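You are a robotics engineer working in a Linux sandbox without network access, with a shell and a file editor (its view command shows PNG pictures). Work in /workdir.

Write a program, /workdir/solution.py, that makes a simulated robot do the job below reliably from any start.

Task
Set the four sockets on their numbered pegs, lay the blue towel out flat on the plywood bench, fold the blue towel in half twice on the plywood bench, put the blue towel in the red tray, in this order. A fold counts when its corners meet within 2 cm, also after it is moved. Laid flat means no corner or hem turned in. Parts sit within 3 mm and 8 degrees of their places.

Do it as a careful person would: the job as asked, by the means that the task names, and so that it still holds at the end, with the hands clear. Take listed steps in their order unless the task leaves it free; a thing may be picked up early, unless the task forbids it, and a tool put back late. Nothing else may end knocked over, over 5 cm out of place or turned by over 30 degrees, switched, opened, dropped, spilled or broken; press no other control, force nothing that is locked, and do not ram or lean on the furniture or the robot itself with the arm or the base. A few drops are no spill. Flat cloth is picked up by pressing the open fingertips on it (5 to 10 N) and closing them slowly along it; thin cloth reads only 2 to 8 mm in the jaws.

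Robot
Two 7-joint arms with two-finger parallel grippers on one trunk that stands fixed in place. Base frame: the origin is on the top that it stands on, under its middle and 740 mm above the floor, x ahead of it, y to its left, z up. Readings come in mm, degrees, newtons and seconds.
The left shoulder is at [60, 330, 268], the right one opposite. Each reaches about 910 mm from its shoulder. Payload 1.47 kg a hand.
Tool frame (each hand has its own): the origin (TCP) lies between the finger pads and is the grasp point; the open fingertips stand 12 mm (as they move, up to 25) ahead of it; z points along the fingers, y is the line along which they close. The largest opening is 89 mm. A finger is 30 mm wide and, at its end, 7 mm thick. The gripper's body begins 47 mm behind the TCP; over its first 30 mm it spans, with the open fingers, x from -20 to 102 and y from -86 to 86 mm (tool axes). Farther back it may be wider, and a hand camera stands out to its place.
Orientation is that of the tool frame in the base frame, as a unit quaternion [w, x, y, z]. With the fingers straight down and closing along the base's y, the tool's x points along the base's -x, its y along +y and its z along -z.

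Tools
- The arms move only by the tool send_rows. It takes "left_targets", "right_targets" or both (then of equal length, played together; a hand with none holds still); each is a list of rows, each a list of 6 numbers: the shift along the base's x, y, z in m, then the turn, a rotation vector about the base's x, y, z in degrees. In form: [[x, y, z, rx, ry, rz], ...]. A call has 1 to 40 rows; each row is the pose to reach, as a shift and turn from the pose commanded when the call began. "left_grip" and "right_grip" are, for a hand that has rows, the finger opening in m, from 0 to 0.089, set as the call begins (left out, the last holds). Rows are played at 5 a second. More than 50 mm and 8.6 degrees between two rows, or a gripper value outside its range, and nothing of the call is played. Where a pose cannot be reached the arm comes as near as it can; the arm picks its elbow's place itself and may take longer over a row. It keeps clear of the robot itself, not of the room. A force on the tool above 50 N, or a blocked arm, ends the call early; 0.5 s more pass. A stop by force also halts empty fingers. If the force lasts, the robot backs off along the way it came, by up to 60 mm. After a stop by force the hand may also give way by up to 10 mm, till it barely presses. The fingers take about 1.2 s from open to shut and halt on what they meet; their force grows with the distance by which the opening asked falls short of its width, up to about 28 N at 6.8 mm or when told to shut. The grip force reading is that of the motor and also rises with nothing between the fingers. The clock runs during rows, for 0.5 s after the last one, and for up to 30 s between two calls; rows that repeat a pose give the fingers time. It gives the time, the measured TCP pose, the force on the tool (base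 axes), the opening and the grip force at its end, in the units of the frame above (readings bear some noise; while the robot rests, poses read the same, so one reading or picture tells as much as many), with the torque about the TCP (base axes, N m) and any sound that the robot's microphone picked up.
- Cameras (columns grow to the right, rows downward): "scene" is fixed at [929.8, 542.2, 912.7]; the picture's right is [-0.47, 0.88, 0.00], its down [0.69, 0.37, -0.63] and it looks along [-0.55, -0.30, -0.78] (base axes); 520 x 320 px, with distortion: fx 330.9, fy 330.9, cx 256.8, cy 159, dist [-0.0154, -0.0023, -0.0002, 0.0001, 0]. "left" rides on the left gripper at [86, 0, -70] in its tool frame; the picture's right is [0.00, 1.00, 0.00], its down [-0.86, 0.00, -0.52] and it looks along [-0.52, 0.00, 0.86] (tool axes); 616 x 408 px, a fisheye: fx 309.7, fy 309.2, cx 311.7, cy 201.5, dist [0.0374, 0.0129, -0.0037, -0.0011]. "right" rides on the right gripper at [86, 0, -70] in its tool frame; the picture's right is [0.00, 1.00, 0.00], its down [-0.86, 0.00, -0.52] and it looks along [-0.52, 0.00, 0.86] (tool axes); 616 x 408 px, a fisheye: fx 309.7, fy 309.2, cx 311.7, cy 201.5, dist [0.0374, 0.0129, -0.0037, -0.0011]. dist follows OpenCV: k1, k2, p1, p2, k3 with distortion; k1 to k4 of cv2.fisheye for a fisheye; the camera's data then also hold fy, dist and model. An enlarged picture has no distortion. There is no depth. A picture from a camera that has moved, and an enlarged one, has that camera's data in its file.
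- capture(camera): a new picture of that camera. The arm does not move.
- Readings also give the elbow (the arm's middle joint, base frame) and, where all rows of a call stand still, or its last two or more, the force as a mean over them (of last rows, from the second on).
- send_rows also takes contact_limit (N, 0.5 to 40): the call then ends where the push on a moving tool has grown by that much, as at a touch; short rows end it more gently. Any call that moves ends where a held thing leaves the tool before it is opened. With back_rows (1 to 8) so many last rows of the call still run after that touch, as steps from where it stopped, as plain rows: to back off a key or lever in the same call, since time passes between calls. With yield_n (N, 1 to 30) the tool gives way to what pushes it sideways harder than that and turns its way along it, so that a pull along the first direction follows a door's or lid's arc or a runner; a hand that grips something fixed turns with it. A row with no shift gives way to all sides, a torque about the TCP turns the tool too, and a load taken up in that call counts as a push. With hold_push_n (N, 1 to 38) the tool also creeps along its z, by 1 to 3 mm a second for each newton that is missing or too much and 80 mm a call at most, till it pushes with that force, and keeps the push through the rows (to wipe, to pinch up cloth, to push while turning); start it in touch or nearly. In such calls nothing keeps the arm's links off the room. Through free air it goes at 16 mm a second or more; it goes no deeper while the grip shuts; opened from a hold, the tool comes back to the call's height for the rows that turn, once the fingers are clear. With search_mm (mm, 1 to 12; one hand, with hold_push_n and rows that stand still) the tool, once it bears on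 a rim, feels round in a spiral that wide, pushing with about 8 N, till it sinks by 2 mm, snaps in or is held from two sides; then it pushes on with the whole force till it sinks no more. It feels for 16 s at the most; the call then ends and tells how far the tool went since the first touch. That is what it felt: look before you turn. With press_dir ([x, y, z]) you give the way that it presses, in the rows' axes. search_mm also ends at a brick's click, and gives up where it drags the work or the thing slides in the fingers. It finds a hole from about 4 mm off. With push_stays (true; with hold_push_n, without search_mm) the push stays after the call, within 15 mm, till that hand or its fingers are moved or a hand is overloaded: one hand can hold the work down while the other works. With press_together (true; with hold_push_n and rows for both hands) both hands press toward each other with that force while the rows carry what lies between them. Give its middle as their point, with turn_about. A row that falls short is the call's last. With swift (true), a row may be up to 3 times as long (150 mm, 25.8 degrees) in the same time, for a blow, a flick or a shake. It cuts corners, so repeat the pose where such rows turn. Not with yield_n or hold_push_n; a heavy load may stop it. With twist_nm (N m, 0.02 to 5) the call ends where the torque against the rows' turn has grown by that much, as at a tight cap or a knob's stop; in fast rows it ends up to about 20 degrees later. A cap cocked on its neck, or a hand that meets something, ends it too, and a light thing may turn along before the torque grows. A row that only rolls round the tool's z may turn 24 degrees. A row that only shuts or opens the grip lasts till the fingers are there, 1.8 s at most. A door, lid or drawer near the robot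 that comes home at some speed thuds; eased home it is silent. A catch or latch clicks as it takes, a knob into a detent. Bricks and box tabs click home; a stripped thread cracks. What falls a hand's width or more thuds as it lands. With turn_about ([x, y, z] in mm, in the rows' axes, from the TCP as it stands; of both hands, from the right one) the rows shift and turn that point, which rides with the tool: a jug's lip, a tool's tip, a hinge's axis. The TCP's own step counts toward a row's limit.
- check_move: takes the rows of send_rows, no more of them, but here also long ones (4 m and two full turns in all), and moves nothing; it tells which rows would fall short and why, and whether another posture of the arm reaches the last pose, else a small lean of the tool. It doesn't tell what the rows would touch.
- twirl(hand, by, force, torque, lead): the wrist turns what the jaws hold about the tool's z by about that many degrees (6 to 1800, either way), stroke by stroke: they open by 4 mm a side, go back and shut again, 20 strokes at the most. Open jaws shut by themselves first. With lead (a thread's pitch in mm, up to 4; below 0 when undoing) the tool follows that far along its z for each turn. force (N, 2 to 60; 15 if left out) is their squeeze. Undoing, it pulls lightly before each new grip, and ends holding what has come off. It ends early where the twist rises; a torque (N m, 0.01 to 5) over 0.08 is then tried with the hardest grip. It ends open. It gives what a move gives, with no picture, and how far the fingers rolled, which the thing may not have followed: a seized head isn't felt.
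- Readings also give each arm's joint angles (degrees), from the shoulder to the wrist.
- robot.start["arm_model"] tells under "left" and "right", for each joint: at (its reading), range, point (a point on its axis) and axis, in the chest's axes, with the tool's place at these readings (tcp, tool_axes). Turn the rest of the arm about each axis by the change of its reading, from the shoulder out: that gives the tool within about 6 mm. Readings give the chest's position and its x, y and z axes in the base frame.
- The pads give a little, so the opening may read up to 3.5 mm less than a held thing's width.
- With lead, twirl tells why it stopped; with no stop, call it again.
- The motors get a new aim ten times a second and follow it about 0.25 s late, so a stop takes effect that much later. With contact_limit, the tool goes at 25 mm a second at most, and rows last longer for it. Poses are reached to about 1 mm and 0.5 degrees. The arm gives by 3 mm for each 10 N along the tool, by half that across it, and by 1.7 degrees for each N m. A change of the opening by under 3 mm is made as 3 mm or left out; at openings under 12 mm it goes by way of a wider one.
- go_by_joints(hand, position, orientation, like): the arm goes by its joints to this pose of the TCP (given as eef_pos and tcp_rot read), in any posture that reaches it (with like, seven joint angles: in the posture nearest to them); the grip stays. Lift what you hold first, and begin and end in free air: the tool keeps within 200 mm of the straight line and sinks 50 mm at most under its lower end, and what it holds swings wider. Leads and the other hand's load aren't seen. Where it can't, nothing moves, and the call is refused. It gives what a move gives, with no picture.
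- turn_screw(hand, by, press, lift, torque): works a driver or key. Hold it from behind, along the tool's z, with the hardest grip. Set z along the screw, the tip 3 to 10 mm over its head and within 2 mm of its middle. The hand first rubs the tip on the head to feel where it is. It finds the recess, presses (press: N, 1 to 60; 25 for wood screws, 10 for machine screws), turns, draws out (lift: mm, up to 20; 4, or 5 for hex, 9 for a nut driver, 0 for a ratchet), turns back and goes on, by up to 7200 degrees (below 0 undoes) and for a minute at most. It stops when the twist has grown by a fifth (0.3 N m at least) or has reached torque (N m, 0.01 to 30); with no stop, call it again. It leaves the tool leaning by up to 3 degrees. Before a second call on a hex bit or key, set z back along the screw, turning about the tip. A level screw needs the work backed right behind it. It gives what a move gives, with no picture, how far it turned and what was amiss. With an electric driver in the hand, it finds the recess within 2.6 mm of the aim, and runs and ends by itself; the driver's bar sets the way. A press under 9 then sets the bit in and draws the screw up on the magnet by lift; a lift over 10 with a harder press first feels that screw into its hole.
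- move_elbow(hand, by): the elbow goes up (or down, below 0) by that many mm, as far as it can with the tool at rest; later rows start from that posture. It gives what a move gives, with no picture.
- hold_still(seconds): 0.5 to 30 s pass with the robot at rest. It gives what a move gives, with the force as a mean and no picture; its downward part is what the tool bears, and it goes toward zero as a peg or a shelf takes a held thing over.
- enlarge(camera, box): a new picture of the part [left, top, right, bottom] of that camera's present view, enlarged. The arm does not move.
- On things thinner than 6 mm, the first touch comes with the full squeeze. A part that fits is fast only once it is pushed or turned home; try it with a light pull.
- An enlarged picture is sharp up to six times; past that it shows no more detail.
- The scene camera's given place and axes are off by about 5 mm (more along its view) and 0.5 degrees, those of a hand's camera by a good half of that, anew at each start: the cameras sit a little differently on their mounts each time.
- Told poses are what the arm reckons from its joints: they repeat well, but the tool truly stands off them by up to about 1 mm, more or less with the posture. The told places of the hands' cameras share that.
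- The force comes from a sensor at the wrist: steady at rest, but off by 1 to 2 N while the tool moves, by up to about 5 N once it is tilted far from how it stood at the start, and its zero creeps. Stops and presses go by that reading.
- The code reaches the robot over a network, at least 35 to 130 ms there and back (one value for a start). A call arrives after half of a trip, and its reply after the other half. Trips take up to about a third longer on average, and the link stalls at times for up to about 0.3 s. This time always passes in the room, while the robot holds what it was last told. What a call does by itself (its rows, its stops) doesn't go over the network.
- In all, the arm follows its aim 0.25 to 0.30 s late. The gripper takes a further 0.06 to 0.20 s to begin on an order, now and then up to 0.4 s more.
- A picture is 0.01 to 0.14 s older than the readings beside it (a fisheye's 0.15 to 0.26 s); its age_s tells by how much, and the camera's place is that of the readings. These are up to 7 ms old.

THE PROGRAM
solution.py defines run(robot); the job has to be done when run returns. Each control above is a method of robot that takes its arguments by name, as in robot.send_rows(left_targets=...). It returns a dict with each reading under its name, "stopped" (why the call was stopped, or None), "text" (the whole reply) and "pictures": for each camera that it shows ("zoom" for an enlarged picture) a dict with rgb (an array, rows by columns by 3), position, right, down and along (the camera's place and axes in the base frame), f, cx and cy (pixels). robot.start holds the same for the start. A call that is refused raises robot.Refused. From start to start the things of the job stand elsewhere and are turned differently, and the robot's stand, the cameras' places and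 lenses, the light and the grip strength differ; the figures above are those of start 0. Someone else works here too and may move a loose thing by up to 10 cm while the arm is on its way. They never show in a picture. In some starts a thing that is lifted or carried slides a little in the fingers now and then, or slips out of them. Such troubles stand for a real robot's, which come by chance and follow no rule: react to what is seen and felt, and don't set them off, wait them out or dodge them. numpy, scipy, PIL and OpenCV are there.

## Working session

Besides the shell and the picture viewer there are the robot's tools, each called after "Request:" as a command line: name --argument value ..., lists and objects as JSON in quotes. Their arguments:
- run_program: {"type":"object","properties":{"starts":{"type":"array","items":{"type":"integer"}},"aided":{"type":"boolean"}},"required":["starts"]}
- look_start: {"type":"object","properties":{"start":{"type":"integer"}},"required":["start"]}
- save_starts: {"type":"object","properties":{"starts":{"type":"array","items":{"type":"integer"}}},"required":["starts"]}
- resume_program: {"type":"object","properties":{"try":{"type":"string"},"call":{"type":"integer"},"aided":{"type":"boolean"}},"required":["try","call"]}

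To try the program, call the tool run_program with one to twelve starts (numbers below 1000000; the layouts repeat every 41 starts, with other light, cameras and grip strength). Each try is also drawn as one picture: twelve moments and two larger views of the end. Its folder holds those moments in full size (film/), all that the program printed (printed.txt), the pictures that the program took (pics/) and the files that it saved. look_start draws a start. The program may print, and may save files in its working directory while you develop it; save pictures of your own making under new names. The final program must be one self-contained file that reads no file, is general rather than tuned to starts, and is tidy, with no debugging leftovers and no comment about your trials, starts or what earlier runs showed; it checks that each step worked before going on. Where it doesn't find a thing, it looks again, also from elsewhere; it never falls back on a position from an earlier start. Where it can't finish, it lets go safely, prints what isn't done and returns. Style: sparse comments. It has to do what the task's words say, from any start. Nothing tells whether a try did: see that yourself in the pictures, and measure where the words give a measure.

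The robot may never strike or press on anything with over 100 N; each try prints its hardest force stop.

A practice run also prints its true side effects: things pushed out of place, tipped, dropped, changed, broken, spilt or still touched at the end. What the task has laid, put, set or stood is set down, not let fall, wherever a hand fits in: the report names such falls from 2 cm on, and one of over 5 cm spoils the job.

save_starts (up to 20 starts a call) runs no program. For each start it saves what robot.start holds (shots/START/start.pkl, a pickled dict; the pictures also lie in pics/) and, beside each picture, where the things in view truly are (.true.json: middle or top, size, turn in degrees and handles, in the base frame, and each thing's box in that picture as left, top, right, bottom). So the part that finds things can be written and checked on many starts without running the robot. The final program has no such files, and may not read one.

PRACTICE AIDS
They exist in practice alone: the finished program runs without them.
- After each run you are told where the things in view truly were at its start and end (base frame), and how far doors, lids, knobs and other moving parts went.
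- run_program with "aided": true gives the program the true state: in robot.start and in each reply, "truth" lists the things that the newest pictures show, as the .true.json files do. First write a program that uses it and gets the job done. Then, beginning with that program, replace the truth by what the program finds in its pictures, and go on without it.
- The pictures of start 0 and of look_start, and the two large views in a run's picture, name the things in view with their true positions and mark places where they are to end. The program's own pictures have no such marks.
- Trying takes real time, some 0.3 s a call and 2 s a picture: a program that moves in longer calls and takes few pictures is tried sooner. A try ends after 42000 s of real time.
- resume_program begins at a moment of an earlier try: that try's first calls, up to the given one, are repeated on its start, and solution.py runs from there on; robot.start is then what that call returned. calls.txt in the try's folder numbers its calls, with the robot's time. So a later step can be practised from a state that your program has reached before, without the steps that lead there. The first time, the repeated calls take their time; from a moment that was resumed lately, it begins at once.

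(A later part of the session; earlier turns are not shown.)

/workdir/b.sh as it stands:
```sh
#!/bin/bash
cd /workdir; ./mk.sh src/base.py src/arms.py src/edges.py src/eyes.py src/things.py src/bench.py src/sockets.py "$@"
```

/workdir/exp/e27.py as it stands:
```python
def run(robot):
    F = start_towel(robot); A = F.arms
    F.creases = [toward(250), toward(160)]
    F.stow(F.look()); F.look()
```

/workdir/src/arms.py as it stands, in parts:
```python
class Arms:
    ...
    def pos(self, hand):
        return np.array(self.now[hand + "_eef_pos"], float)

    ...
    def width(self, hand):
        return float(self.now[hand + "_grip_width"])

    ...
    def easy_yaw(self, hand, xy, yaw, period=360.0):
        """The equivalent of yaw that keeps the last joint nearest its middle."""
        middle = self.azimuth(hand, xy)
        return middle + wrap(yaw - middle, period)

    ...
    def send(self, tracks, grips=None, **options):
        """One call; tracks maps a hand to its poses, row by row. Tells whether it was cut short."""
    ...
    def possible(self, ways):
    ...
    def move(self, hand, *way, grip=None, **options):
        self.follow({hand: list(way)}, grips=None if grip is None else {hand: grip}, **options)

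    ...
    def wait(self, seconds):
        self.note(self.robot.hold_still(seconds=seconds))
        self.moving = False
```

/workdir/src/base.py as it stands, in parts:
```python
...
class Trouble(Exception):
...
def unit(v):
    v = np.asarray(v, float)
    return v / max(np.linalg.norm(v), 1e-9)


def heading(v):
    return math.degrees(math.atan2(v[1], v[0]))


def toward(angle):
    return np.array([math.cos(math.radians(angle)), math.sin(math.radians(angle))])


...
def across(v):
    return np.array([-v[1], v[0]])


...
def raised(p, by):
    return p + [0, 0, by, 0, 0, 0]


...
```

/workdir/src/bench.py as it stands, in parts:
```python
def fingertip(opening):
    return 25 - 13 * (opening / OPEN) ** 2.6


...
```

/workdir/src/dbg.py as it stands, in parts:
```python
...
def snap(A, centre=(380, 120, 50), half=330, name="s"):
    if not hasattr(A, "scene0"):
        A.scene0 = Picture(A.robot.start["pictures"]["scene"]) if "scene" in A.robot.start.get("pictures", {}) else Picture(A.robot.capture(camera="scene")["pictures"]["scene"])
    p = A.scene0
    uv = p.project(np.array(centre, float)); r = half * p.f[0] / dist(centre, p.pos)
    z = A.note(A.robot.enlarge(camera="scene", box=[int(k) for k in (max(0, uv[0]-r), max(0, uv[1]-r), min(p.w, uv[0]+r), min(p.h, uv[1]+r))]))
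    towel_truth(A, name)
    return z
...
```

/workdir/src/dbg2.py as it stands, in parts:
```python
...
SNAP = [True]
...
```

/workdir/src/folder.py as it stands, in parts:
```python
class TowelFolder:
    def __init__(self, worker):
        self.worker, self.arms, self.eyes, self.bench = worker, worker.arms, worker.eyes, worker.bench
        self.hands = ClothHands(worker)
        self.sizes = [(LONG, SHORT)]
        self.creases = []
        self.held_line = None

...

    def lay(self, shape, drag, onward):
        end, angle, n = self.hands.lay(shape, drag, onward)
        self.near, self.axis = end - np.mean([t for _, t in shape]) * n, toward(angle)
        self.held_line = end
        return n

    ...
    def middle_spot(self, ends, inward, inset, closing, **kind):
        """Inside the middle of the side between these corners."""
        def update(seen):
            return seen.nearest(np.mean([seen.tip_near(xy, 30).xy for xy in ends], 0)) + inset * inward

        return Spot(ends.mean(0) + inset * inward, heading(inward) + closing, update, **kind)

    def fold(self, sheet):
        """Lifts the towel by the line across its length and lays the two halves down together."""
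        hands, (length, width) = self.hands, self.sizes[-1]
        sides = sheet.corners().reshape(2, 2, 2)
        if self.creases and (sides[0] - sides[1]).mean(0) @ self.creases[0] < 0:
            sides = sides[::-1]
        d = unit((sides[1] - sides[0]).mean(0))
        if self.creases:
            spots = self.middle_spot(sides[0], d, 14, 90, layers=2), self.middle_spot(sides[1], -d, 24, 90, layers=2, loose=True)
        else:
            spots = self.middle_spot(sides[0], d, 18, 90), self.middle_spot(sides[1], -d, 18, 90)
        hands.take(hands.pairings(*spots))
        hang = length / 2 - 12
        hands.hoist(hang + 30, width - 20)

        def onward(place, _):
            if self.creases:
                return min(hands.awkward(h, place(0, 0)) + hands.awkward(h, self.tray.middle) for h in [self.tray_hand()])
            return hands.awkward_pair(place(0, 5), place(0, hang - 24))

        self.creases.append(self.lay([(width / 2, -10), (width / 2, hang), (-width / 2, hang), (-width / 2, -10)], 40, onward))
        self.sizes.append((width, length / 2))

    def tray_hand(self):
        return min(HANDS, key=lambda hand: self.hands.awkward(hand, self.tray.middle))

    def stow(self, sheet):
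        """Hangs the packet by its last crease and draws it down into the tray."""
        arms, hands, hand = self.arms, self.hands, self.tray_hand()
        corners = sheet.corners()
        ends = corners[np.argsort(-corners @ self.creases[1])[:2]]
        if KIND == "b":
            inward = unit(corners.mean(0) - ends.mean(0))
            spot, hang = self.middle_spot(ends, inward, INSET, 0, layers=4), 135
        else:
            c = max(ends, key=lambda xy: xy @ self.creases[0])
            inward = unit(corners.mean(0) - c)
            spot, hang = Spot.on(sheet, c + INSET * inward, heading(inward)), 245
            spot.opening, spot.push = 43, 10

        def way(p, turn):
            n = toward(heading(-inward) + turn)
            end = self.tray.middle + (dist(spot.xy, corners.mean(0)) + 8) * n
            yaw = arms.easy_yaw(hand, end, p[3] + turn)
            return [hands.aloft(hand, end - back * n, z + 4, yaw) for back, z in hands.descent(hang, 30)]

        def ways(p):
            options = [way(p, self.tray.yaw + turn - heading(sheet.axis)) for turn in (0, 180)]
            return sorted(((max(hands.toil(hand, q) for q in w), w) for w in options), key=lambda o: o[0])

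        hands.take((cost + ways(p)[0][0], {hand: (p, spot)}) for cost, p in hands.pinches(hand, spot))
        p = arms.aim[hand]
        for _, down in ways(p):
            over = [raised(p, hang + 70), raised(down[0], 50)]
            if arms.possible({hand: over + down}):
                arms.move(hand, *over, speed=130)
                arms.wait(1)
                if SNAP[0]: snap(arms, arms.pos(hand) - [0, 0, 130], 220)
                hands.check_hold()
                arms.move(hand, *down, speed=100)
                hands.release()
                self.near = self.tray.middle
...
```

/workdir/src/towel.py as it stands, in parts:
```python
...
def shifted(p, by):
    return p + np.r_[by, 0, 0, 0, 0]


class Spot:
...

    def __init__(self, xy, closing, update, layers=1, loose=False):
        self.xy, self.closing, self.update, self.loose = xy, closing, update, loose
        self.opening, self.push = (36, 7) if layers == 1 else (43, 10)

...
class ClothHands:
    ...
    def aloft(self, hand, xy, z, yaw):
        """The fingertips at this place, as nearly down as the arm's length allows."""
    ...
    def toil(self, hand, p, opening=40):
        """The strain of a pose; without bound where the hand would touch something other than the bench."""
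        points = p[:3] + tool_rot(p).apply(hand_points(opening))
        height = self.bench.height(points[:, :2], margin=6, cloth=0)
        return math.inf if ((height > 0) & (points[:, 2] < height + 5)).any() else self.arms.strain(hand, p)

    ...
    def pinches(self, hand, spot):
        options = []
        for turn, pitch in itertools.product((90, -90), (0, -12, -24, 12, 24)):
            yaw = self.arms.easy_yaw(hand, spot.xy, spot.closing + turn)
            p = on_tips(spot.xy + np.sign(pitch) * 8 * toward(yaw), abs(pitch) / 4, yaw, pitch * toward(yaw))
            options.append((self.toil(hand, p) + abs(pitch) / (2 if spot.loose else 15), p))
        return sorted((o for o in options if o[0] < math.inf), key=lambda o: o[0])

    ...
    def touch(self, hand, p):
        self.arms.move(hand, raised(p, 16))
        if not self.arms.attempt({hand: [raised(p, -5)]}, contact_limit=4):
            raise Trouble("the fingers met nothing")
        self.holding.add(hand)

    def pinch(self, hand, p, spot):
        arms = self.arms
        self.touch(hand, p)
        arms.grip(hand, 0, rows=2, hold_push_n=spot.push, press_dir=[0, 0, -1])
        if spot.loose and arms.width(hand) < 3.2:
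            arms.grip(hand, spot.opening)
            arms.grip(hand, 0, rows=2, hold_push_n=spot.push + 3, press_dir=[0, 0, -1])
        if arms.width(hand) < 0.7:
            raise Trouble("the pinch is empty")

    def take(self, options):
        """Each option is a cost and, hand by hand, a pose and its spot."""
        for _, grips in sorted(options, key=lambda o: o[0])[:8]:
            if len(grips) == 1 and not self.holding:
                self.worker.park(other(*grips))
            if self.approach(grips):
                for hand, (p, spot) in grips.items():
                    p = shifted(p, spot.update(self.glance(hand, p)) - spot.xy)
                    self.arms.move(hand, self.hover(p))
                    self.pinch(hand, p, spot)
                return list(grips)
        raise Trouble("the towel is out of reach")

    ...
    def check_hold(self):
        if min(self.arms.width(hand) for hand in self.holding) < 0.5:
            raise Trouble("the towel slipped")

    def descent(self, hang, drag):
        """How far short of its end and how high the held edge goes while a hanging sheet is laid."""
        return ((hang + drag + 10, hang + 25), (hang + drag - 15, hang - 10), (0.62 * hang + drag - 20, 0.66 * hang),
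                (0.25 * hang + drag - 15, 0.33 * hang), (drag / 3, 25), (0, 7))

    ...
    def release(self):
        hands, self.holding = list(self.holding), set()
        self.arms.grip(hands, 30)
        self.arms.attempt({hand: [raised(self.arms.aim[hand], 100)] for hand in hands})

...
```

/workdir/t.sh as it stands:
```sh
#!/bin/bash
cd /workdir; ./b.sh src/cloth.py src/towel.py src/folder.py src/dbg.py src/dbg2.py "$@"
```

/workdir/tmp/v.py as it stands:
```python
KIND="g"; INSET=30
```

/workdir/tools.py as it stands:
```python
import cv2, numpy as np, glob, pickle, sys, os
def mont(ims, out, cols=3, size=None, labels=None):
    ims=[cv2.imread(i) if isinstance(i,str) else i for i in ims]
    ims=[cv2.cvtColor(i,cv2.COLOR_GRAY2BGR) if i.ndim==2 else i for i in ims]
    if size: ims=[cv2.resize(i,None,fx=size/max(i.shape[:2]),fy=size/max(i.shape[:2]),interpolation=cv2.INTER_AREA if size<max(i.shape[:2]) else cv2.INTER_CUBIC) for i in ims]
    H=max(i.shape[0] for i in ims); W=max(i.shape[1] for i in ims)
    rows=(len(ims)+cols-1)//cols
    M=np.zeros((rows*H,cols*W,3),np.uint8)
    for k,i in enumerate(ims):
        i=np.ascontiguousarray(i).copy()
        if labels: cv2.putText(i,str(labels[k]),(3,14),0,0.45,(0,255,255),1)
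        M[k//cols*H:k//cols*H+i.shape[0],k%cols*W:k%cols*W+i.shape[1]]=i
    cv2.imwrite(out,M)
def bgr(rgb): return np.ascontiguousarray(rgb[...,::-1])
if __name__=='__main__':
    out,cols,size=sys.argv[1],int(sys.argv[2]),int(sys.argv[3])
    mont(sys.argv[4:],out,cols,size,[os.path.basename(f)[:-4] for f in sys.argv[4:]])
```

View /workdir/tmp/m.png

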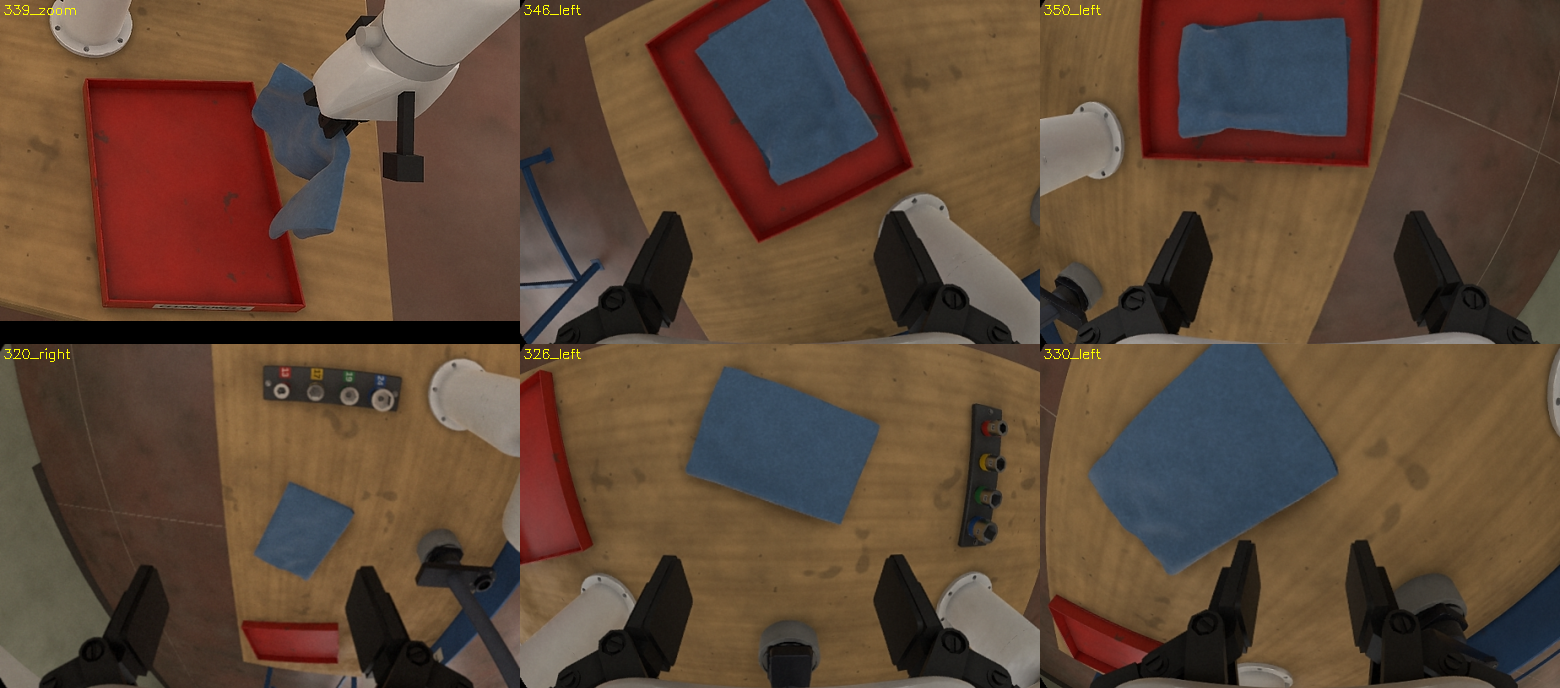

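```bash
cd /workdir; python3 - <<'E'
s=open('src/towel.py').read()
a=s.index("        return ((hang + drag + 10"); b=s.index("    def lay(self")
s=s[:a]+'''        taut = [(hang * u ** 2 + drag * (0.6 * u ** 3 + 0.4 * u), hang * u) for u in (0.85, 0.65, 0.45, 0.25)]
        return [(hang + drag + 45, hang + 22), *taut, (0, 7)]

'''+s[b:]
s=s.replace('''    def __init__(self, xy, closing, update, layers=1, loose=False):
        self.xy, self.closing, self.update, self.loose = xy, closing, update, loose
''','''    def __init__(self, xy, closing, update, layers=1, thinnest=0.0):
        self.xy, self.closing, self.update, self.thinnest = xy, closing, update, thinnest
''').replace("2 if spot.loose else 15","2 if spot.thinnest else 15").replace("if spot.loose and arms.width(hand) < 3.2:","if arms.width(hand) < spot.thinnest:")
open('src/towel.py','w').write(s)
s=open('src/folder.py').read()
s=s.replace("loose=True","thinnest=3.2")
a=s.index("    def stow(")
s=s[:a]+'''    def stow(self, sheet):
        """Takes the packet by its last crease and draws it over the rim into the tray."""
        arms, hands, hand = self.arms, self.hands, self.tray_hand()
        corners = sheet.corners()
        ends = corners[np.argsort(-corners @ self.creases[1])[:2]]
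        inward = unit(corners.mean(0) - ends.mean(0))
        spot, hang = self.middle_spot(ends, inward, 20, 0, layers=4, thinnest=4.0), 135

        def way(p):
            n = across(toward(self.tray.yaw))
            n *= np.sign(n @ (self.tray.middle - hands.centre))
            end = self.tray.middle + 76 * n
            yaw = arms.easy_yaw(hand, end - 150 * n, p[3] + heading(n) - heading(-inward))
            return [hands.aloft(hand, end - back * n, z + 4, yaw) for back, z in hands.descent(hang, 250)]

        hands.take((cost + max(hands.toil(hand, q) for q in way(p)), {hand: (p, spot)}) for cost, p in hands.pinches(hand, spot))
        p = arms.aim[hand]
        down = way(p)
        arms.move(hand, raised(shifted(p, 40 * inward), hang + 35), raised(down[0], 15), speed=130)
        arms.wait(1)
        if SNAP[0]: snap(arms, arms.pos(hand) - [0, 0, 130], 220)
        hands.check_hold()
        arms.move(hand, *down[:3], speed=100)
        if SNAP[0]: snap(arms, arms.pos(hand) - [0, 0, 80], 220)
        arms.move(hand, *down[3:], speed=100)
        hands.release()
        self.near = self.tray.middle
'''
open('src/folder.py','w').write(s)
E
./t.sh exp/e27.py
```

```text
(no output)
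```

Request:
resume_program --try "043_start17" --call 259 --aided true

```text
start 17: the program ran to its end; ended at 461 s after 42 calls; force stops 0; side effects: none; picture: runs/048_start17/film.png
truly, at the start (base frame, mm): thirteen millimetre socket middle [343.0, -196.0, 19.0], turned -128.0 degrees; seventeen millimetre socket middle [368.0, -134.0, 19.0], turned 174.0 degrees; nineteen millimetre socket middle [84.0, -220.0, 19.0], turned 65.0 degrees; twenty-four millimetre socket middle [267.0, -134.0, 19.0], turned -107.0 degrees; blue towel middle [312.0, 106.0, 16.0], its own corners [[297.0, 49.0, 1.0], [398.0, 173.0, 1.0], [345.0, 195.0, 23.0], [218.0, 18.0, 1.0]], 24% lying open; plywood bench top [150.0, 100.0, 0.0], turned 90.0 degrees; red tray top [301.0, 484.0, 4.0], turned 102.0 degrees
truly, at the end (base frame, mm): thirteen millimetre socket middle [369.0, -302.0, 31.0], turned -180.0 degrees; seventeen millimetre socket middle [316.0, -302.0, 31.0], turned 179.0 degrees; nineteen millimetre socket middle [265.0, -302.0, 31.0], turned 0.0 degrees; twenty-four millimetre socket middle [213.0, -302.0, 31.0], turned -90.0 degrees; blue towel middle [302.0, 504.0, 17.0], its own corners [[386.0, 452.0, 5.0], [350.0, 462.0, 5.0], [423.0, 479.0, 5.0], [412.0, 463.0, 5.0]], 20% lying open; plywood bench top [150.0, 100.0, 0.0], turned 90.0 degrees; red tray top [301.0, 484.0, 4.0], turned 102.0 degrees; red tray middle [301.0, 484.0, 15.0], turned 102.0 degrees
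```

```bash
cd /workdir; P=""; for d in $(ls -d runs/* | tail -1); do grep -E "LOOK|^ T|hold_push|^s towel|imposs" $d/log.txt | cut -c1-200; tail -1 $d/printed.txt; P="$P $(ls $d/pics/*.png | tail -n 3)"; done; python3 tools.py tmp/m.png 3 520 $P
```

```text
[417.9 #7] LOOK Sheet(area 25.8 box 228x155 hid 0 ([ 356. -119.] a88 f3) ([434.  85.] a90 f3) ([293. 144.] a87 f3) ([219. -69.] a93 f2)) misfit [136, 54, 5]
 T [[423, 85, 1], [409, 97, 1], [433, 88, 3], [430, 88, 1]] 0.27 20.0 01,23,03,12,02,13: [18, 4, 8, 26, 11, 23]
    {'left': 0} {'hold_push_n': 10, 'press_dir': [0, 0, -1]} l t 434.2 [275.1  36.   27.9] [-112.    0.   -0.] F [0.9 1.1 9.2] w 6.7 7.9 q [144 -75 -92 144 -83  77  -4] ez 340.1
s towel [[426, 162, 32], [419, 181, 41], [454, 149, 45], [430, 162, 33]] 0.09 195.0
s towel [[402, 328, 1], [394, 365, 2], [415, 340, 1], [407, 331, 1]] 0.15 112.0
   impossible {'left': '[243.1 500.6 260.  -15.   15.5  -4.1]'} row 5: the arm would meet the robot's body; short by 3.0 mm and 29.0 d
   impossible {'left': '[249.4 515.8 260.  -30.   13.9  -8. ]'} row 6: joint 1, 7 at its end (1 is at the shoulder); short by 2.0 mm a
   impossible {'left': '[241.  484.3 260.    0.   16.    0. ]'} row 5: the arm would meet the robot's body; short by 4.0 mm and 45.0 d
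[461.1 #9] LOOK Sheet(area 19.8 box 201x159 hid 0 ([304. 418.] a156 f33) ([417. 479.] a90 f12) ([378. 574.] a131 f13) ([197. 492.] a118 f20) ([228. 435.] a122 f22) ([251. 417.] a110 f21)) misfit [174,
 T [[386, 452, 5], [350, 462, 5], [423, 479, 5], [412, 463, 5]] 0.2 50.0 01,23,03,12,02,13: [37, 19, 28, 75, 46, 62]
```

View /workdir/tmp/m.png

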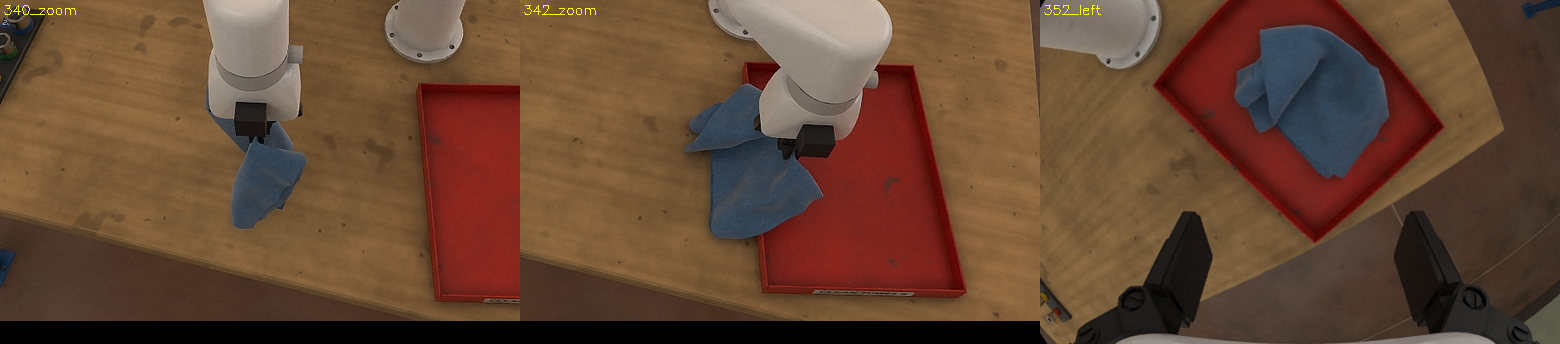

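```bash
cd /workdir; python3 - <<'E'
s=open('src/towel.py').read()
s=s.replace('''    def take(self''','''    def scoop(self, hand, p, spot):
        """The inner finger pins the layers, the outer one sweeps their edges up against it."""
        arms, inward = self.arms, toward(spot.closing)
        self.touch(hand, p + np.r_[0, 0, 0, 0, 3 * inward])
        p = raised(arms.aim[hand], -2)
        arms.move(hand, p)
        for opening in (35, 27, 19, 12, 0):
            step = shifted(p, (spot.opening - max(opening, 6)) / 2 * inward)
            arms.send({hand: [raised(step, fingertip(opening) - fingertip(spot.opening))]}, {hand: opening})
        if arms.width(hand) < spot.thinnest:
            raise Trouble("the pinch is too thin")

    def take(self''')
s=s.replace("                    self.pinch(hand, p, spot)\n","                    (self.scoop if spot.layers > 2 else self.pinch)(hand, p, spot)\n")
s=s.replace("self.update, self.thinnest = xy, closing, update, thinnest","self.update, self.layers, self.thinnest = xy, closing, update, layers, thinnest")
open('src/towel.py','w').write(s)
s=open('src/folder.py').read()
a=s.index("    def stow(")
s=s[:a]+'''    def stow(self, sheet):
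        """Takes the packet by its open end and draws it down into the tray."""
        arms, hands, hand = self.arms, self.hands, self.tray_hand()
        corners = sheet.corners()
        ends = corners[np.argsort(KIND * corners @ self.creases[0])[:2]]
        inward = unit(corners.mean(0) - ends.mean(0))
        spot, hang = self.middle_spot(ends, inward, 15, 0, layers=4, thinnest=1.0), 195

        def way(p, n):
            end = self.tray.middle + 108 * n
            yaw = arms.easy_yaw(hand, self.tray.middle, p[3] + heading(n) - heading(-inward))
            return [hands.aloft(hand, end - back * n, z + 4, yaw) for back, z in hands.descent(hang, 40)]

        def ways(p):
            options = [way(p, toward(self.tray.yaw + turn)) for turn in (0, 180)]
            return sorted(((max(hands.toil(hand, q, 30) for q in w), w) for w in options), key=lambda o: o[0])

        hands.take((cost + ways(p)[0][0], {hand: (p, spot)}) for cost, p in hands.pinches(hand, spot))
        p = arms.aim[hand]
        for _, down in ways(p):
            over = [raised(shifted(p, 30 * inward), 100), raised(shifted(p, 120 * inward), hang + 65), raised(down[0], 40)]
            if arms.possible({hand: over + down}):
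                arms.move(hand, *over, speed=130)
                arms.wait(1)
                if SNAP[0]: snap(arms, arms.pos(hand) - [0, 0, 130], 220)
                hands.check_hold()
                arms.move(hand, *down, speed=100)
                if SNAP[0]: snap(arms, self.tray.middle.tolist() + [0], 220)
                hands.release()
                self.near = self.tray.middle
                return
        raise Trouble("the tray is out of reach")
'''
open('src/folder.py','w').write(s)
E
echo 'KIND=1' > tmp/v.py; ./t.sh tmp/v.py exp/e27.py
```

```text
(no output)
```

Request:
resume_program --try "043_start17" --call 259 --aided true

```text
start 17: the program ran to its end; ended at 458 s after 43 calls; force stops 0; side effects: none; picture: runs/049_start17/film.png
truly, at the start (base frame, mm): thirteen millimetre socket middle [343.0, -196.0, 19.0], turned -128.0 degrees; seventeen millimetre socket middle [368.0, -134.0, 19.0], turned 174.0 degrees; nineteen millimetre socket middle [84.0, -220.0, 19.0], turned 65.0 degrees; twenty-four millimetre socket middle [267.0, -134.0, 19.0], turned -107.0 degrees; blue towel middle [312.0, 106.0, 16.0], its own corners [[297.0, 49.0, 1.0], [398.0, 173.0, 1.0], [345.0, 195.0, 23.0], [218.0, 18.0, 1.0]], 24% lying open; plywood bench top [150.0, 100.0, 0.0], turned 90.0 degrees; red tray top [301.0, 484.0, 4.0], turned 102.0 degrees
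truly, at the end (base frame, mm): thirteen millimetre socket middle [369.0, -302.0, 31.0], turned -180.0 degrees; seventeen millimetre socket middle [316.0, -302.0, 31.0], turned 179.0 degrees; nineteen millimetre socket middle [265.0, -302.0, 31.0], turned 0.0 degrees; twenty-four millimetre socket middle [213.0, -302.0, 31.0], turned -90.0 degrees; blue towel middle [273.0, 479.0, 10.0], its own corners [[155.0, 517.0, 5.0], [159.0, 499.0, 8.0], [169.0, 536.0, 8.0], [152.0, 523.0, 5.0]], 25% lying open; plywood bench top [150.0, 100.0, 0.0], turned 90.0 degrees; red tray top [301.0, 484.0, 4.0], turned 102.0 degrees; red tray middle [301.0, 484.0, 15.0], turned 102.0 degrees
```

```bash
cd /workdir; echo 'KIND=-1' > tmp/v.py; ./t.sh tmp/v.py exp/e27.py
```

```text
(no output)
```

Request:
resume_program --try "043_start17" --call 259 --aided true

```text
start 17: the program ran to its end; ended at 460 s after 47 calls; force stops 0; side effects: none; picture: runs/050_start17/film.png
truly, at the start (base frame, mm): thirteen millimetre socket middle [343.0, -196.0, 19.0], turned -128.0 degrees; seventeen millimetre socket middle [368.0, -134.0, 19.0], turned 174.0 degrees; nineteen millimetre socket middle [84.0, -220.0, 19.0], turned 65.0 degrees; twenty-four millimetre socket middle [267.0, -134.0, 19.0], turned -107.0 degrees; blue towel middle [312.0, 106.0, 16.0], its own corners [[297.0, 49.0, 1.0], [398.0, 173.0, 1.0], [345.0, 195.0, 23.0], [218.0, 18.0, 1.0]], 24% lying open; plywood bench top [150.0, 100.0, 0.0], turned 90.0 degrees; red tray top [301.0, 484.0, 4.0], turned 102.0 degrees
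truly, at the end (base frame, mm): thirteen millimetre socket middle [369.0, -302.0, 31.0], turned -180.0 degrees; seventeen millimetre socket middle [316.0, -302.0, 31.0], turned 179.0 degrees; nineteen millimetre socket middle [265.0, -302.0, 31.0], turned 0.0 degrees; twenty-four millimetre socket middle [213.0, -302.0, 31.0], turned -90.0 degrees; blue towel middle [327.0, 495.0, 9.0], its own corners [[217.0, 549.0, 5.0], [205.0, 517.0, 13.0], [213.0, 562.0, 6.0], [214.0, 558.0, 5.0]], 27% lying open; plywood bench top [150.0, 100.0, 0.0], turned 90.0 degrees; red tray top [301.0, 484.0, 4.0], turned 102.0 degrees; red tray middle [301.0, 484.0, 15.0], turned 102.0 degrees
```

```bash
cd /workdir; P=""; for d in $(ls -d runs/* | tail -2); do grep -E "LOOK|^ T|^s towel|imposs|'left': (35|27|19|12|0)\}" $d/log.txt | cut -c1-150; tail -1 $d/printed.txt; P="$P $(ls $d/pics/*zoom.png | tail -n 2) $(ls $d/pics/*.png | tail -n 1)"; done; python3 tools.py tmp/m.png 3 520 $P
```

```text
[417.8 #7] LOOK Sheet(area 25.8 box 228x155 hid 0 ([ 354. -119.] a88 f5) ([433.  86.] a91 f4) ([294. 144.] a86 f4) ([219. -68.] a92 f2)) misfit [137, 
 T [[423, 85, 1], [409, 97, 1], [433, 88, 3], [430, 88, 1]] 0.27 20.0 01,23,03,12,02,13: [18, 4, 8, 26, 11, 23]
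    {'left': 35}  l t 428.2 [353.5  97.3  26.6] [-20.  -1.  -3.] F [-0.3 -0.1  4.6] w 32.8 1.0 q [129 -67 -95 143 -78  66  67] ez 380.0
    {'left': 27}  l t 429.8 [352.6  94.   27.3] [-20.  -1.  -3.] F [-0.5  0.6  5.5] w 26.0 2.6 q [129 -67 -95 143 -78  66  68] ez 379.9
    {'left': 19}  l t 431.3 [351.1  90.3  28. ] [-20.  -1.  -3.] F [0.2 0.7 5.2] w 17.9 0.4 q [130 -66 -95 143 -78  66  69] ez 381.2
    {'left': 12}  l t 432.7 [350.5  87.6  28.3] [-20.  -1.  -3.] F [0.2 1.3 5.4] w 11.2 2.8 q [130 -66 -95 142 -78  65  70] ez 382.2
    {'left': 0}  l t 434.2 [350.   84.   28.2] [-20.  -1.  -3.] F [0.9 1.7 6.6] w 4.5 26.9 q [132 -66 -95 142 -78  66  70] ez 382.0
s towel [[426, 552, 264], [446, 548, 275], [437, 591, 266], [423, 553, 266]] 0.06 292.0
s towel [[159, 505, 12], [174, 496, 24], [172, 533, 8], [159, 509, 11]] 0.23 46.0
[457.7 #9] LOOK Sheet(area 25.7 box 235x157 hid 0 ([403. 433.] a89 f3) ([363. 578.] a92 f7) ([157. 524.] a94 f11) ([176. 392.] a89 f4)) misfit [143, 6
 T [[155, 517, 5], [159, 499, 8], [169, 536, 8], [152, 523, 5]] 0.25 31.0 01,23,03,12,02,13: [19, 22, 7, 38, 24, 25]
[416.7 #7] LOOK Sheet(area 25.8 box 228x154 hid 0 ([ 354. -118.] a87 f4) ([432.  87.] a91 f4) ([293. 143.] a86 f4) ([219. -69.] a92 f2)) misfit [136, 
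 T [[423, 85, 1], [409, 97, 1], [433, 88, 3], [430, 88, 1]] 0.27 20.0 01,23,03,12,02,13: [18, 4, 8, 26, 11, 23]
    {'left': 35}  l t 427.2 [289.3 -76.   26.6] [-20.   1.   3.] F [-0.1  0.3  4.8] w 34.7 0.9 q [ 174  -54 -107  122  -66   62   85] ez 426.0
    {'left': 27}  l t 428.7 [291.3 -72.3  27.1] [-20.   1.   3.] F [0.  1.5 6.3] w 25.2 1.3 q [ 174  -54 -107  123  -66   62   84] ez 427.2
    {'left': 19}  l t 430.1 [292.2 -69.1  27.6] [-20.   1.   3.] F [-0.4  0.5  5.3] w 17.9 2.3 q [ 173  -54 -107  123  -66   62   84] ez 428.0
    {'left': 12}  l t 431.6 [293.5 -65.5  27.8] [-20.   1.   3.] F [-0.3 -0.4  4. ] w 11.5 1.4 q [ 172  -54 -107  124  -66   61   84] ez 429.1
    {'left': 0}  l t 432.5 [294.  -63.4  27.6] [-20.   1.   3.] F [-0.5 -0.6  3.9] w 7.3 16.3 q [ 172  -54 -106  124  -66   61   84] ez 429.1
s towel [[111, 516, 79], [121, 486, 58], [73, 520, 85], [98, 523, 81]] 0.05 282.0
s towel [[220, 549, 5], [208, 517, 13], [215, 563, 6], [216, 559, 5]] 0.24 41.0
[460.2 #10] LOOK Sheet(area 26.3 box 231x164 hid 0 ([451. 445.] a87 f3) ([428. 589.] a82 f6) ([218. 562.] a106 f13) ([229. 406.] a89 f4)) misfit [139,
 T [[217, 549, 5], [205, 517, 13], [213, 562, 6], [214, 558, 5]] 0.27 27.0 01,23,03,12,02,13: [35, 4, 9, 46, 14, 43]
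```

View /workdir/tmp/m.png

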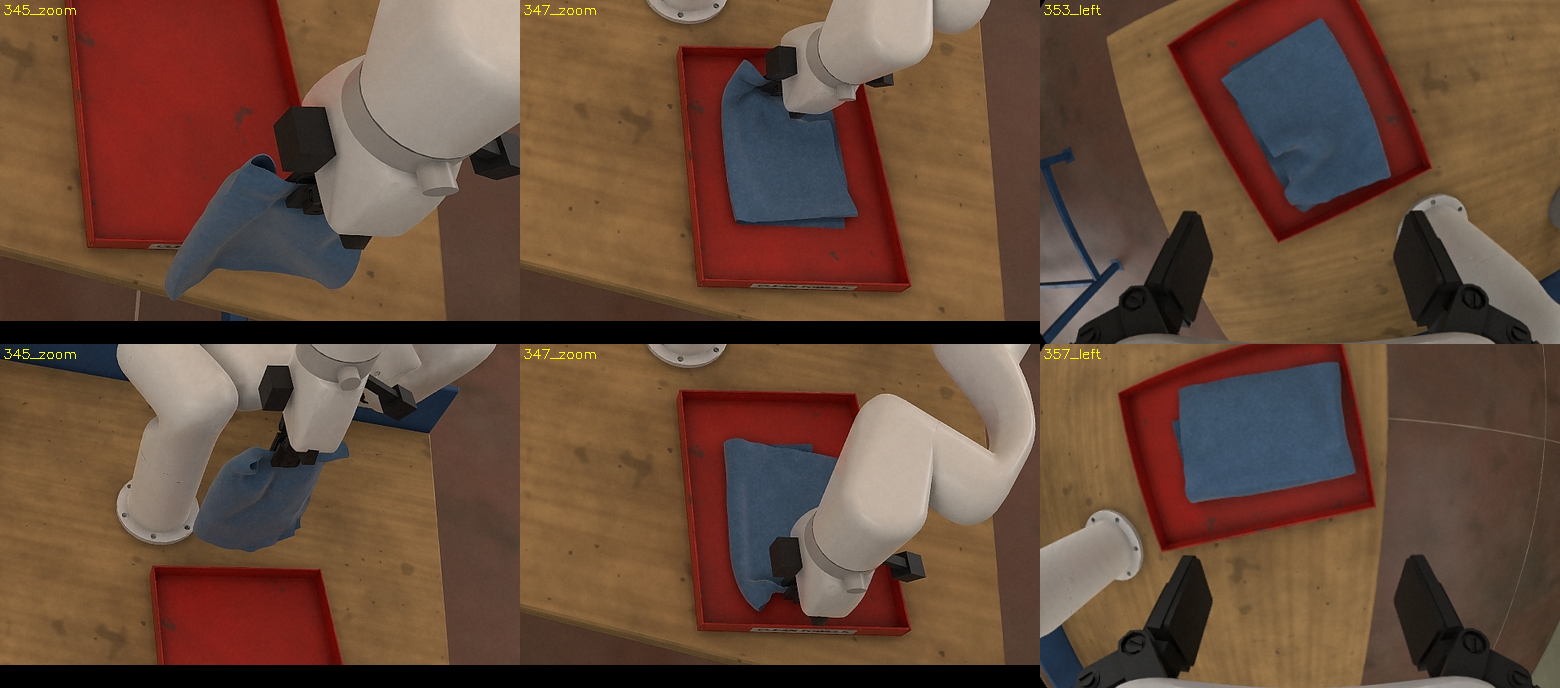

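```bash
cd /workdir && ls && wc -l src/*.py && cat t.sh b.sh && cat src/folder.py
```

```text
__pycache__
b.sh
exp
last.sh
lib.py
log.txt
looks.py
mk.sh
pics
runs
shots
show.sh
solution.py
src
start0
t.sh
t_col.py
t_fing.py
t_fk.py
t_geo.py
t_lay.py
t_rail.py
t_sock.py
t_x.py
tmp
tools.py
  213 src/arms.py
  160 src/base.py
  107 src/bench.py
  146 src/cloth.py
   87 src/dbg.py
   42 src/dbg2.py
   38 src/edges.py
   84 src/eyes.py
  166 src/folder.py
  382 src/sockets.py
  261 src/things.py
  311 src/towel.py
 1997 total
#!/bin/bash
cd /workdir; ./b.sh src/cloth.py src/towel.py src/folder.py src/dbg.py src/dbg2.py "$@"
#!/bin/bash
cd /workdir; ./mk.sh src/base.py src/arms.py src/edges.py src/eyes.py src/things.py src/bench.py src/sockets.py "$@"
class TowelFolder:
    def __init__(self, worker):
        self.worker, self.arms, self.eyes, self.bench = worker, worker.arms, worker.eyes, worker.bench
        self.hands = ClothHands(worker)
        self.sizes = [(LONG, SHORT)]
        self.creases = []
        self.held_line = None

    def begin(self):
        bench, pictures = self.bench, self.worker.survey(VIEWS)
        bench.draw(pictures)
        if not bench.tray.any():
            raise Trouble("the tray was not found")
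        self.tray = Tray(pictures, bench.grid.xy(np.argwhere(bench.tray).mean(0)[::-1]))
        self.hands.map_room(self.tray)
        cells = np.argwhere(bench.cloth)[:, ::-1]
        self.near = bench.grid.xy(cells.mean(0)) if len(cells) else self.hands.centre
        self.axis = toward(90)

    def overhead(self, xy, z):
        arms, options = self.arms, []
        for hand, yaw, pitch in itertools.product(HANDS, range(-180, 180, 15), (16, 30, 44)):
            back = 63 + (pitch - 16) * (z + 70) / 55
            p = pitched(xy - back * toward(yaw), z, arms.easy_yaw(hand, xy, yaw), pitch)
            cost = arms.strain(hand, p) + 6 * (toward(yaw) @ self.axis) ** 2 + dist(arms.aim[hand][:2], xy) / 400
            options.append((cost + (pitch - 16) / 3, hand, p))
        for cost, hand, p in sorted(options, key=lambda o: o[0])[:10]:
            self.worker.park(other(hand))
            way = [arms.here(hand, z=max(arms.aim[hand][2], TRAVEL)), p]
            if cost < math.inf and arms.possible({hand: way}):
                arms.move(hand, *way, grip=OPEN)
                return self.eyes.look(hand)
        for hand in HANDS:
            arms.unwind(hand)
        raise Trouble("no view of the towel")

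    def look(self):
        pictures, xy = [], self.near
        for _ in range(4):
            pictures.append(self.overhead(xy, 400 - 70 * len(self.creases)))
            sheet = Sheet(self.bench, pictures, self.near)
            self.near, self.axis = sheet.middle, sheet.axis
            if not len(sheet.hidden):
                break
            xy = (sheet.middle + sheet.hidden[len(sheet.hidden) // 2]) / 2
        return sheet

    def lay(self, shape, drag, onward):
        end, angle, n = self.hands.lay(shape, drag, onward)
        self.near, self.axis = end - np.mean([t for _, t in shape]) * n, toward(angle)
        self.held_line = end
        return n

    def gather(self, sheet):
        """From a heap to a towel that is doubled along its diagonal."""
        hands = self.hands
        reach = max(dist(t.xy, sheet.middle) for t in sheet.tips)
        hand, = hands.take((cost + min(tip.flaw, 20) + (reach - dist(tip.xy, sheet.middle)) / 8, grips)
                           for tip in sheet.tips for cost, grips in hands.corner_options(sheet, tip))

        def onward(place, _):
            return sum(hands.awkward_pair(place(s * 215, 15), place(-s * 75, 205)) for s in (1, -1)) / 2

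        for _ in range(3):
            hands.trail(hand)
            half = hands.hoist(290, 520, (hands.centre, 90, 260)) / 2
            if half > 185:
                self.lay([(half + 25, -15), (120, 250), (-120, 250), (-half - 25, -15)], 50, onward)
                self.held_line = None
                return
            self.arms.grip(hand, 30)
            hands.holding.remove(hand)
            hand = other(hand)
        raise Trouble("no two corners were found")

    def best_hem(self, sheet):
        """A long hem with a sound corner, best not the one that was held last."""
        def cost(hem):
            again = self.held_line is not None and abs((self.held_line - hem.tip.xy) @ hem.inside) < 70
            return (hem.tip.flaw / 4 + abs(LONG - hem.reach) / 30 + max(0, 400 - hem.free) / 150 + 4 * again
                    + self.hands.awkward_pair(hem.place(45, 16), hem.place(390, 16)) / 4)

        return min(sheet.long_hems(), key=cost, default=None) if sheet.area > 0.53 * LONG * SHORT else None

    def spread(self, sheet, hem):
        """Lays the towel out from near the two ends of a long hem."""
        hands = self.hands
        if hem.free > hem.reach - 90:
            far = hem.spot(min(LONG - 42, hem.free - 22))
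        else:
            far = max((hem.place(hem.reach - 26, d) for d in range(0, 22, 3)), key=sheet.depth)
        hands.take(hands.pairings(*[Spot.on(sheet, xy, heading(hem.along)) for xy in (hem.spot(42), far)]))
        body = np.sign(across(toward(hands.line()[1])) @ hem.inside)
        hands.hoist(310, 440)

        def onward(place, side):
            return (hands.awkward_pair(place(0, 5), place(0, 265)) + 3 * (side == body)
                    + hands.awkward_pair(place(180, 265), place(-180, 265)) / 6)

        self.lay([(225, -16), (225, 278), (-225, 278), (-225, -16)], 70, onward)

    def middle_spot(self, ends, inward, inset, closing, **kind):
        """Inside the middle of the side between these corners."""
        def update(seen):
            return seen.nearest(np.mean([seen.tip_near(xy, 30).xy for xy in ends], 0)) + inset * inward

        return Spot(ends.mean(0) + inset * inward, heading(inward) + closing, update, **kind)

    def fold(self, sheet):
        """Lifts the towel by the line across its length and lays the two halves down together."""
        hands, (length, width) = self.hands, self.sizes[-1]
        sides = sheet.corners().reshape(2, 2, 2)
        if self.creases and (sides[0] - sides[1]).mean(0) @ self.creases[0] < 0:
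            sides = sides[::-1]
        d = unit((sides[1] - sides[0]).mean(0))
        if self.creases:
            spots = self.middle_spot(sides[0], d, 14, 90, layers=2), self.middle_spot(sides[1], -d, 24, 90, layers=2, thinnest=3.2)
        else:
            spots = self.middle_spot(sides[0], d, 18, 90), self.middle_spot(sides[1], -d, 18, 90)
        hands.take(hands.pairings(*spots))
        hang = length / 2 - 12
        hands.hoist(hang + 30, width - 20)

        def onward(place, _):
            if self.creases:
                return min(hands.awkward(h, place(0, 0)) + hands.awkward(h, self.tray.middle) for h in [self.tray_hand()])
            return hands.awkward_pair(place(0, 5), place(0, hang - 24))

        self.creases.append(self.lay([(width / 2, -10), (width / 2, hang), (-width / 2, hang), (-width / 2, -10)], 40, onward))
        self.sizes.append((width, length / 2))

    def tray_hand(self):
        return min(HANDS, key=lambda hand: self.hands.awkward(hand, self.tray.middle))

    def stow(self, sheet):
        """Takes the packet by its open end and draws it down into the tray."""
        arms, hands, hand = self.arms, self.hands, self.tray_hand()
        corners = sheet.corners()
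        ends = corners[np.argsort(KIND * corners @ self.creases[0])[:2]]
        inward = unit(corners.mean(0) - ends.mean(0))
        spot, hang = self.middle_spot(ends, inward, 15, 0, layers=4, thinnest=1.0), 195

        def way(p, n):
            end = self.tray.middle + 108 * n
            yaw = arms.easy_yaw(hand, self.tray.middle, p[3] + heading(n) - heading(-inward))
            return [hands.aloft(hand, end - back * n, z + 4, yaw) for back, z in hands.descent(hang, 40)]

        def ways(p):
            options = [way(p, toward(self.tray.yaw + turn)) for turn in (0, 180)]
            return sorted(((max(hands.toil(hand, q, 30) for q in w), w) for w in options), key=lambda o: o[0])

        hands.take((cost + ways(p)[0][0], {hand: (p, spot)}) for cost, p in hands.pinches(hand, spot))
        p = arms.aim[hand]
        for _, down in ways(p):
            over = [raised(shifted(p, 30 * inward), 100), raised(shifted(p, 120 * inward), hang + 65), raised(down[0], 40)]
            if arms.possible({hand: over + down}):
                arms.move(hand, *over, speed=130)
                arms.wait(1)
                if SNAP[0]: snap(arms, arms.pos(hand) - [0, 0, 130], 220)
                hands.check_hold()
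                arms.move(hand, *down, speed=100)
                if SNAP[0]: snap(arms, self.tray.middle.tolist() + [0], 220)
                hands.release()
                self.near = self.tray.middle
                return
        raise Trouble("the tray is out of reach")
```

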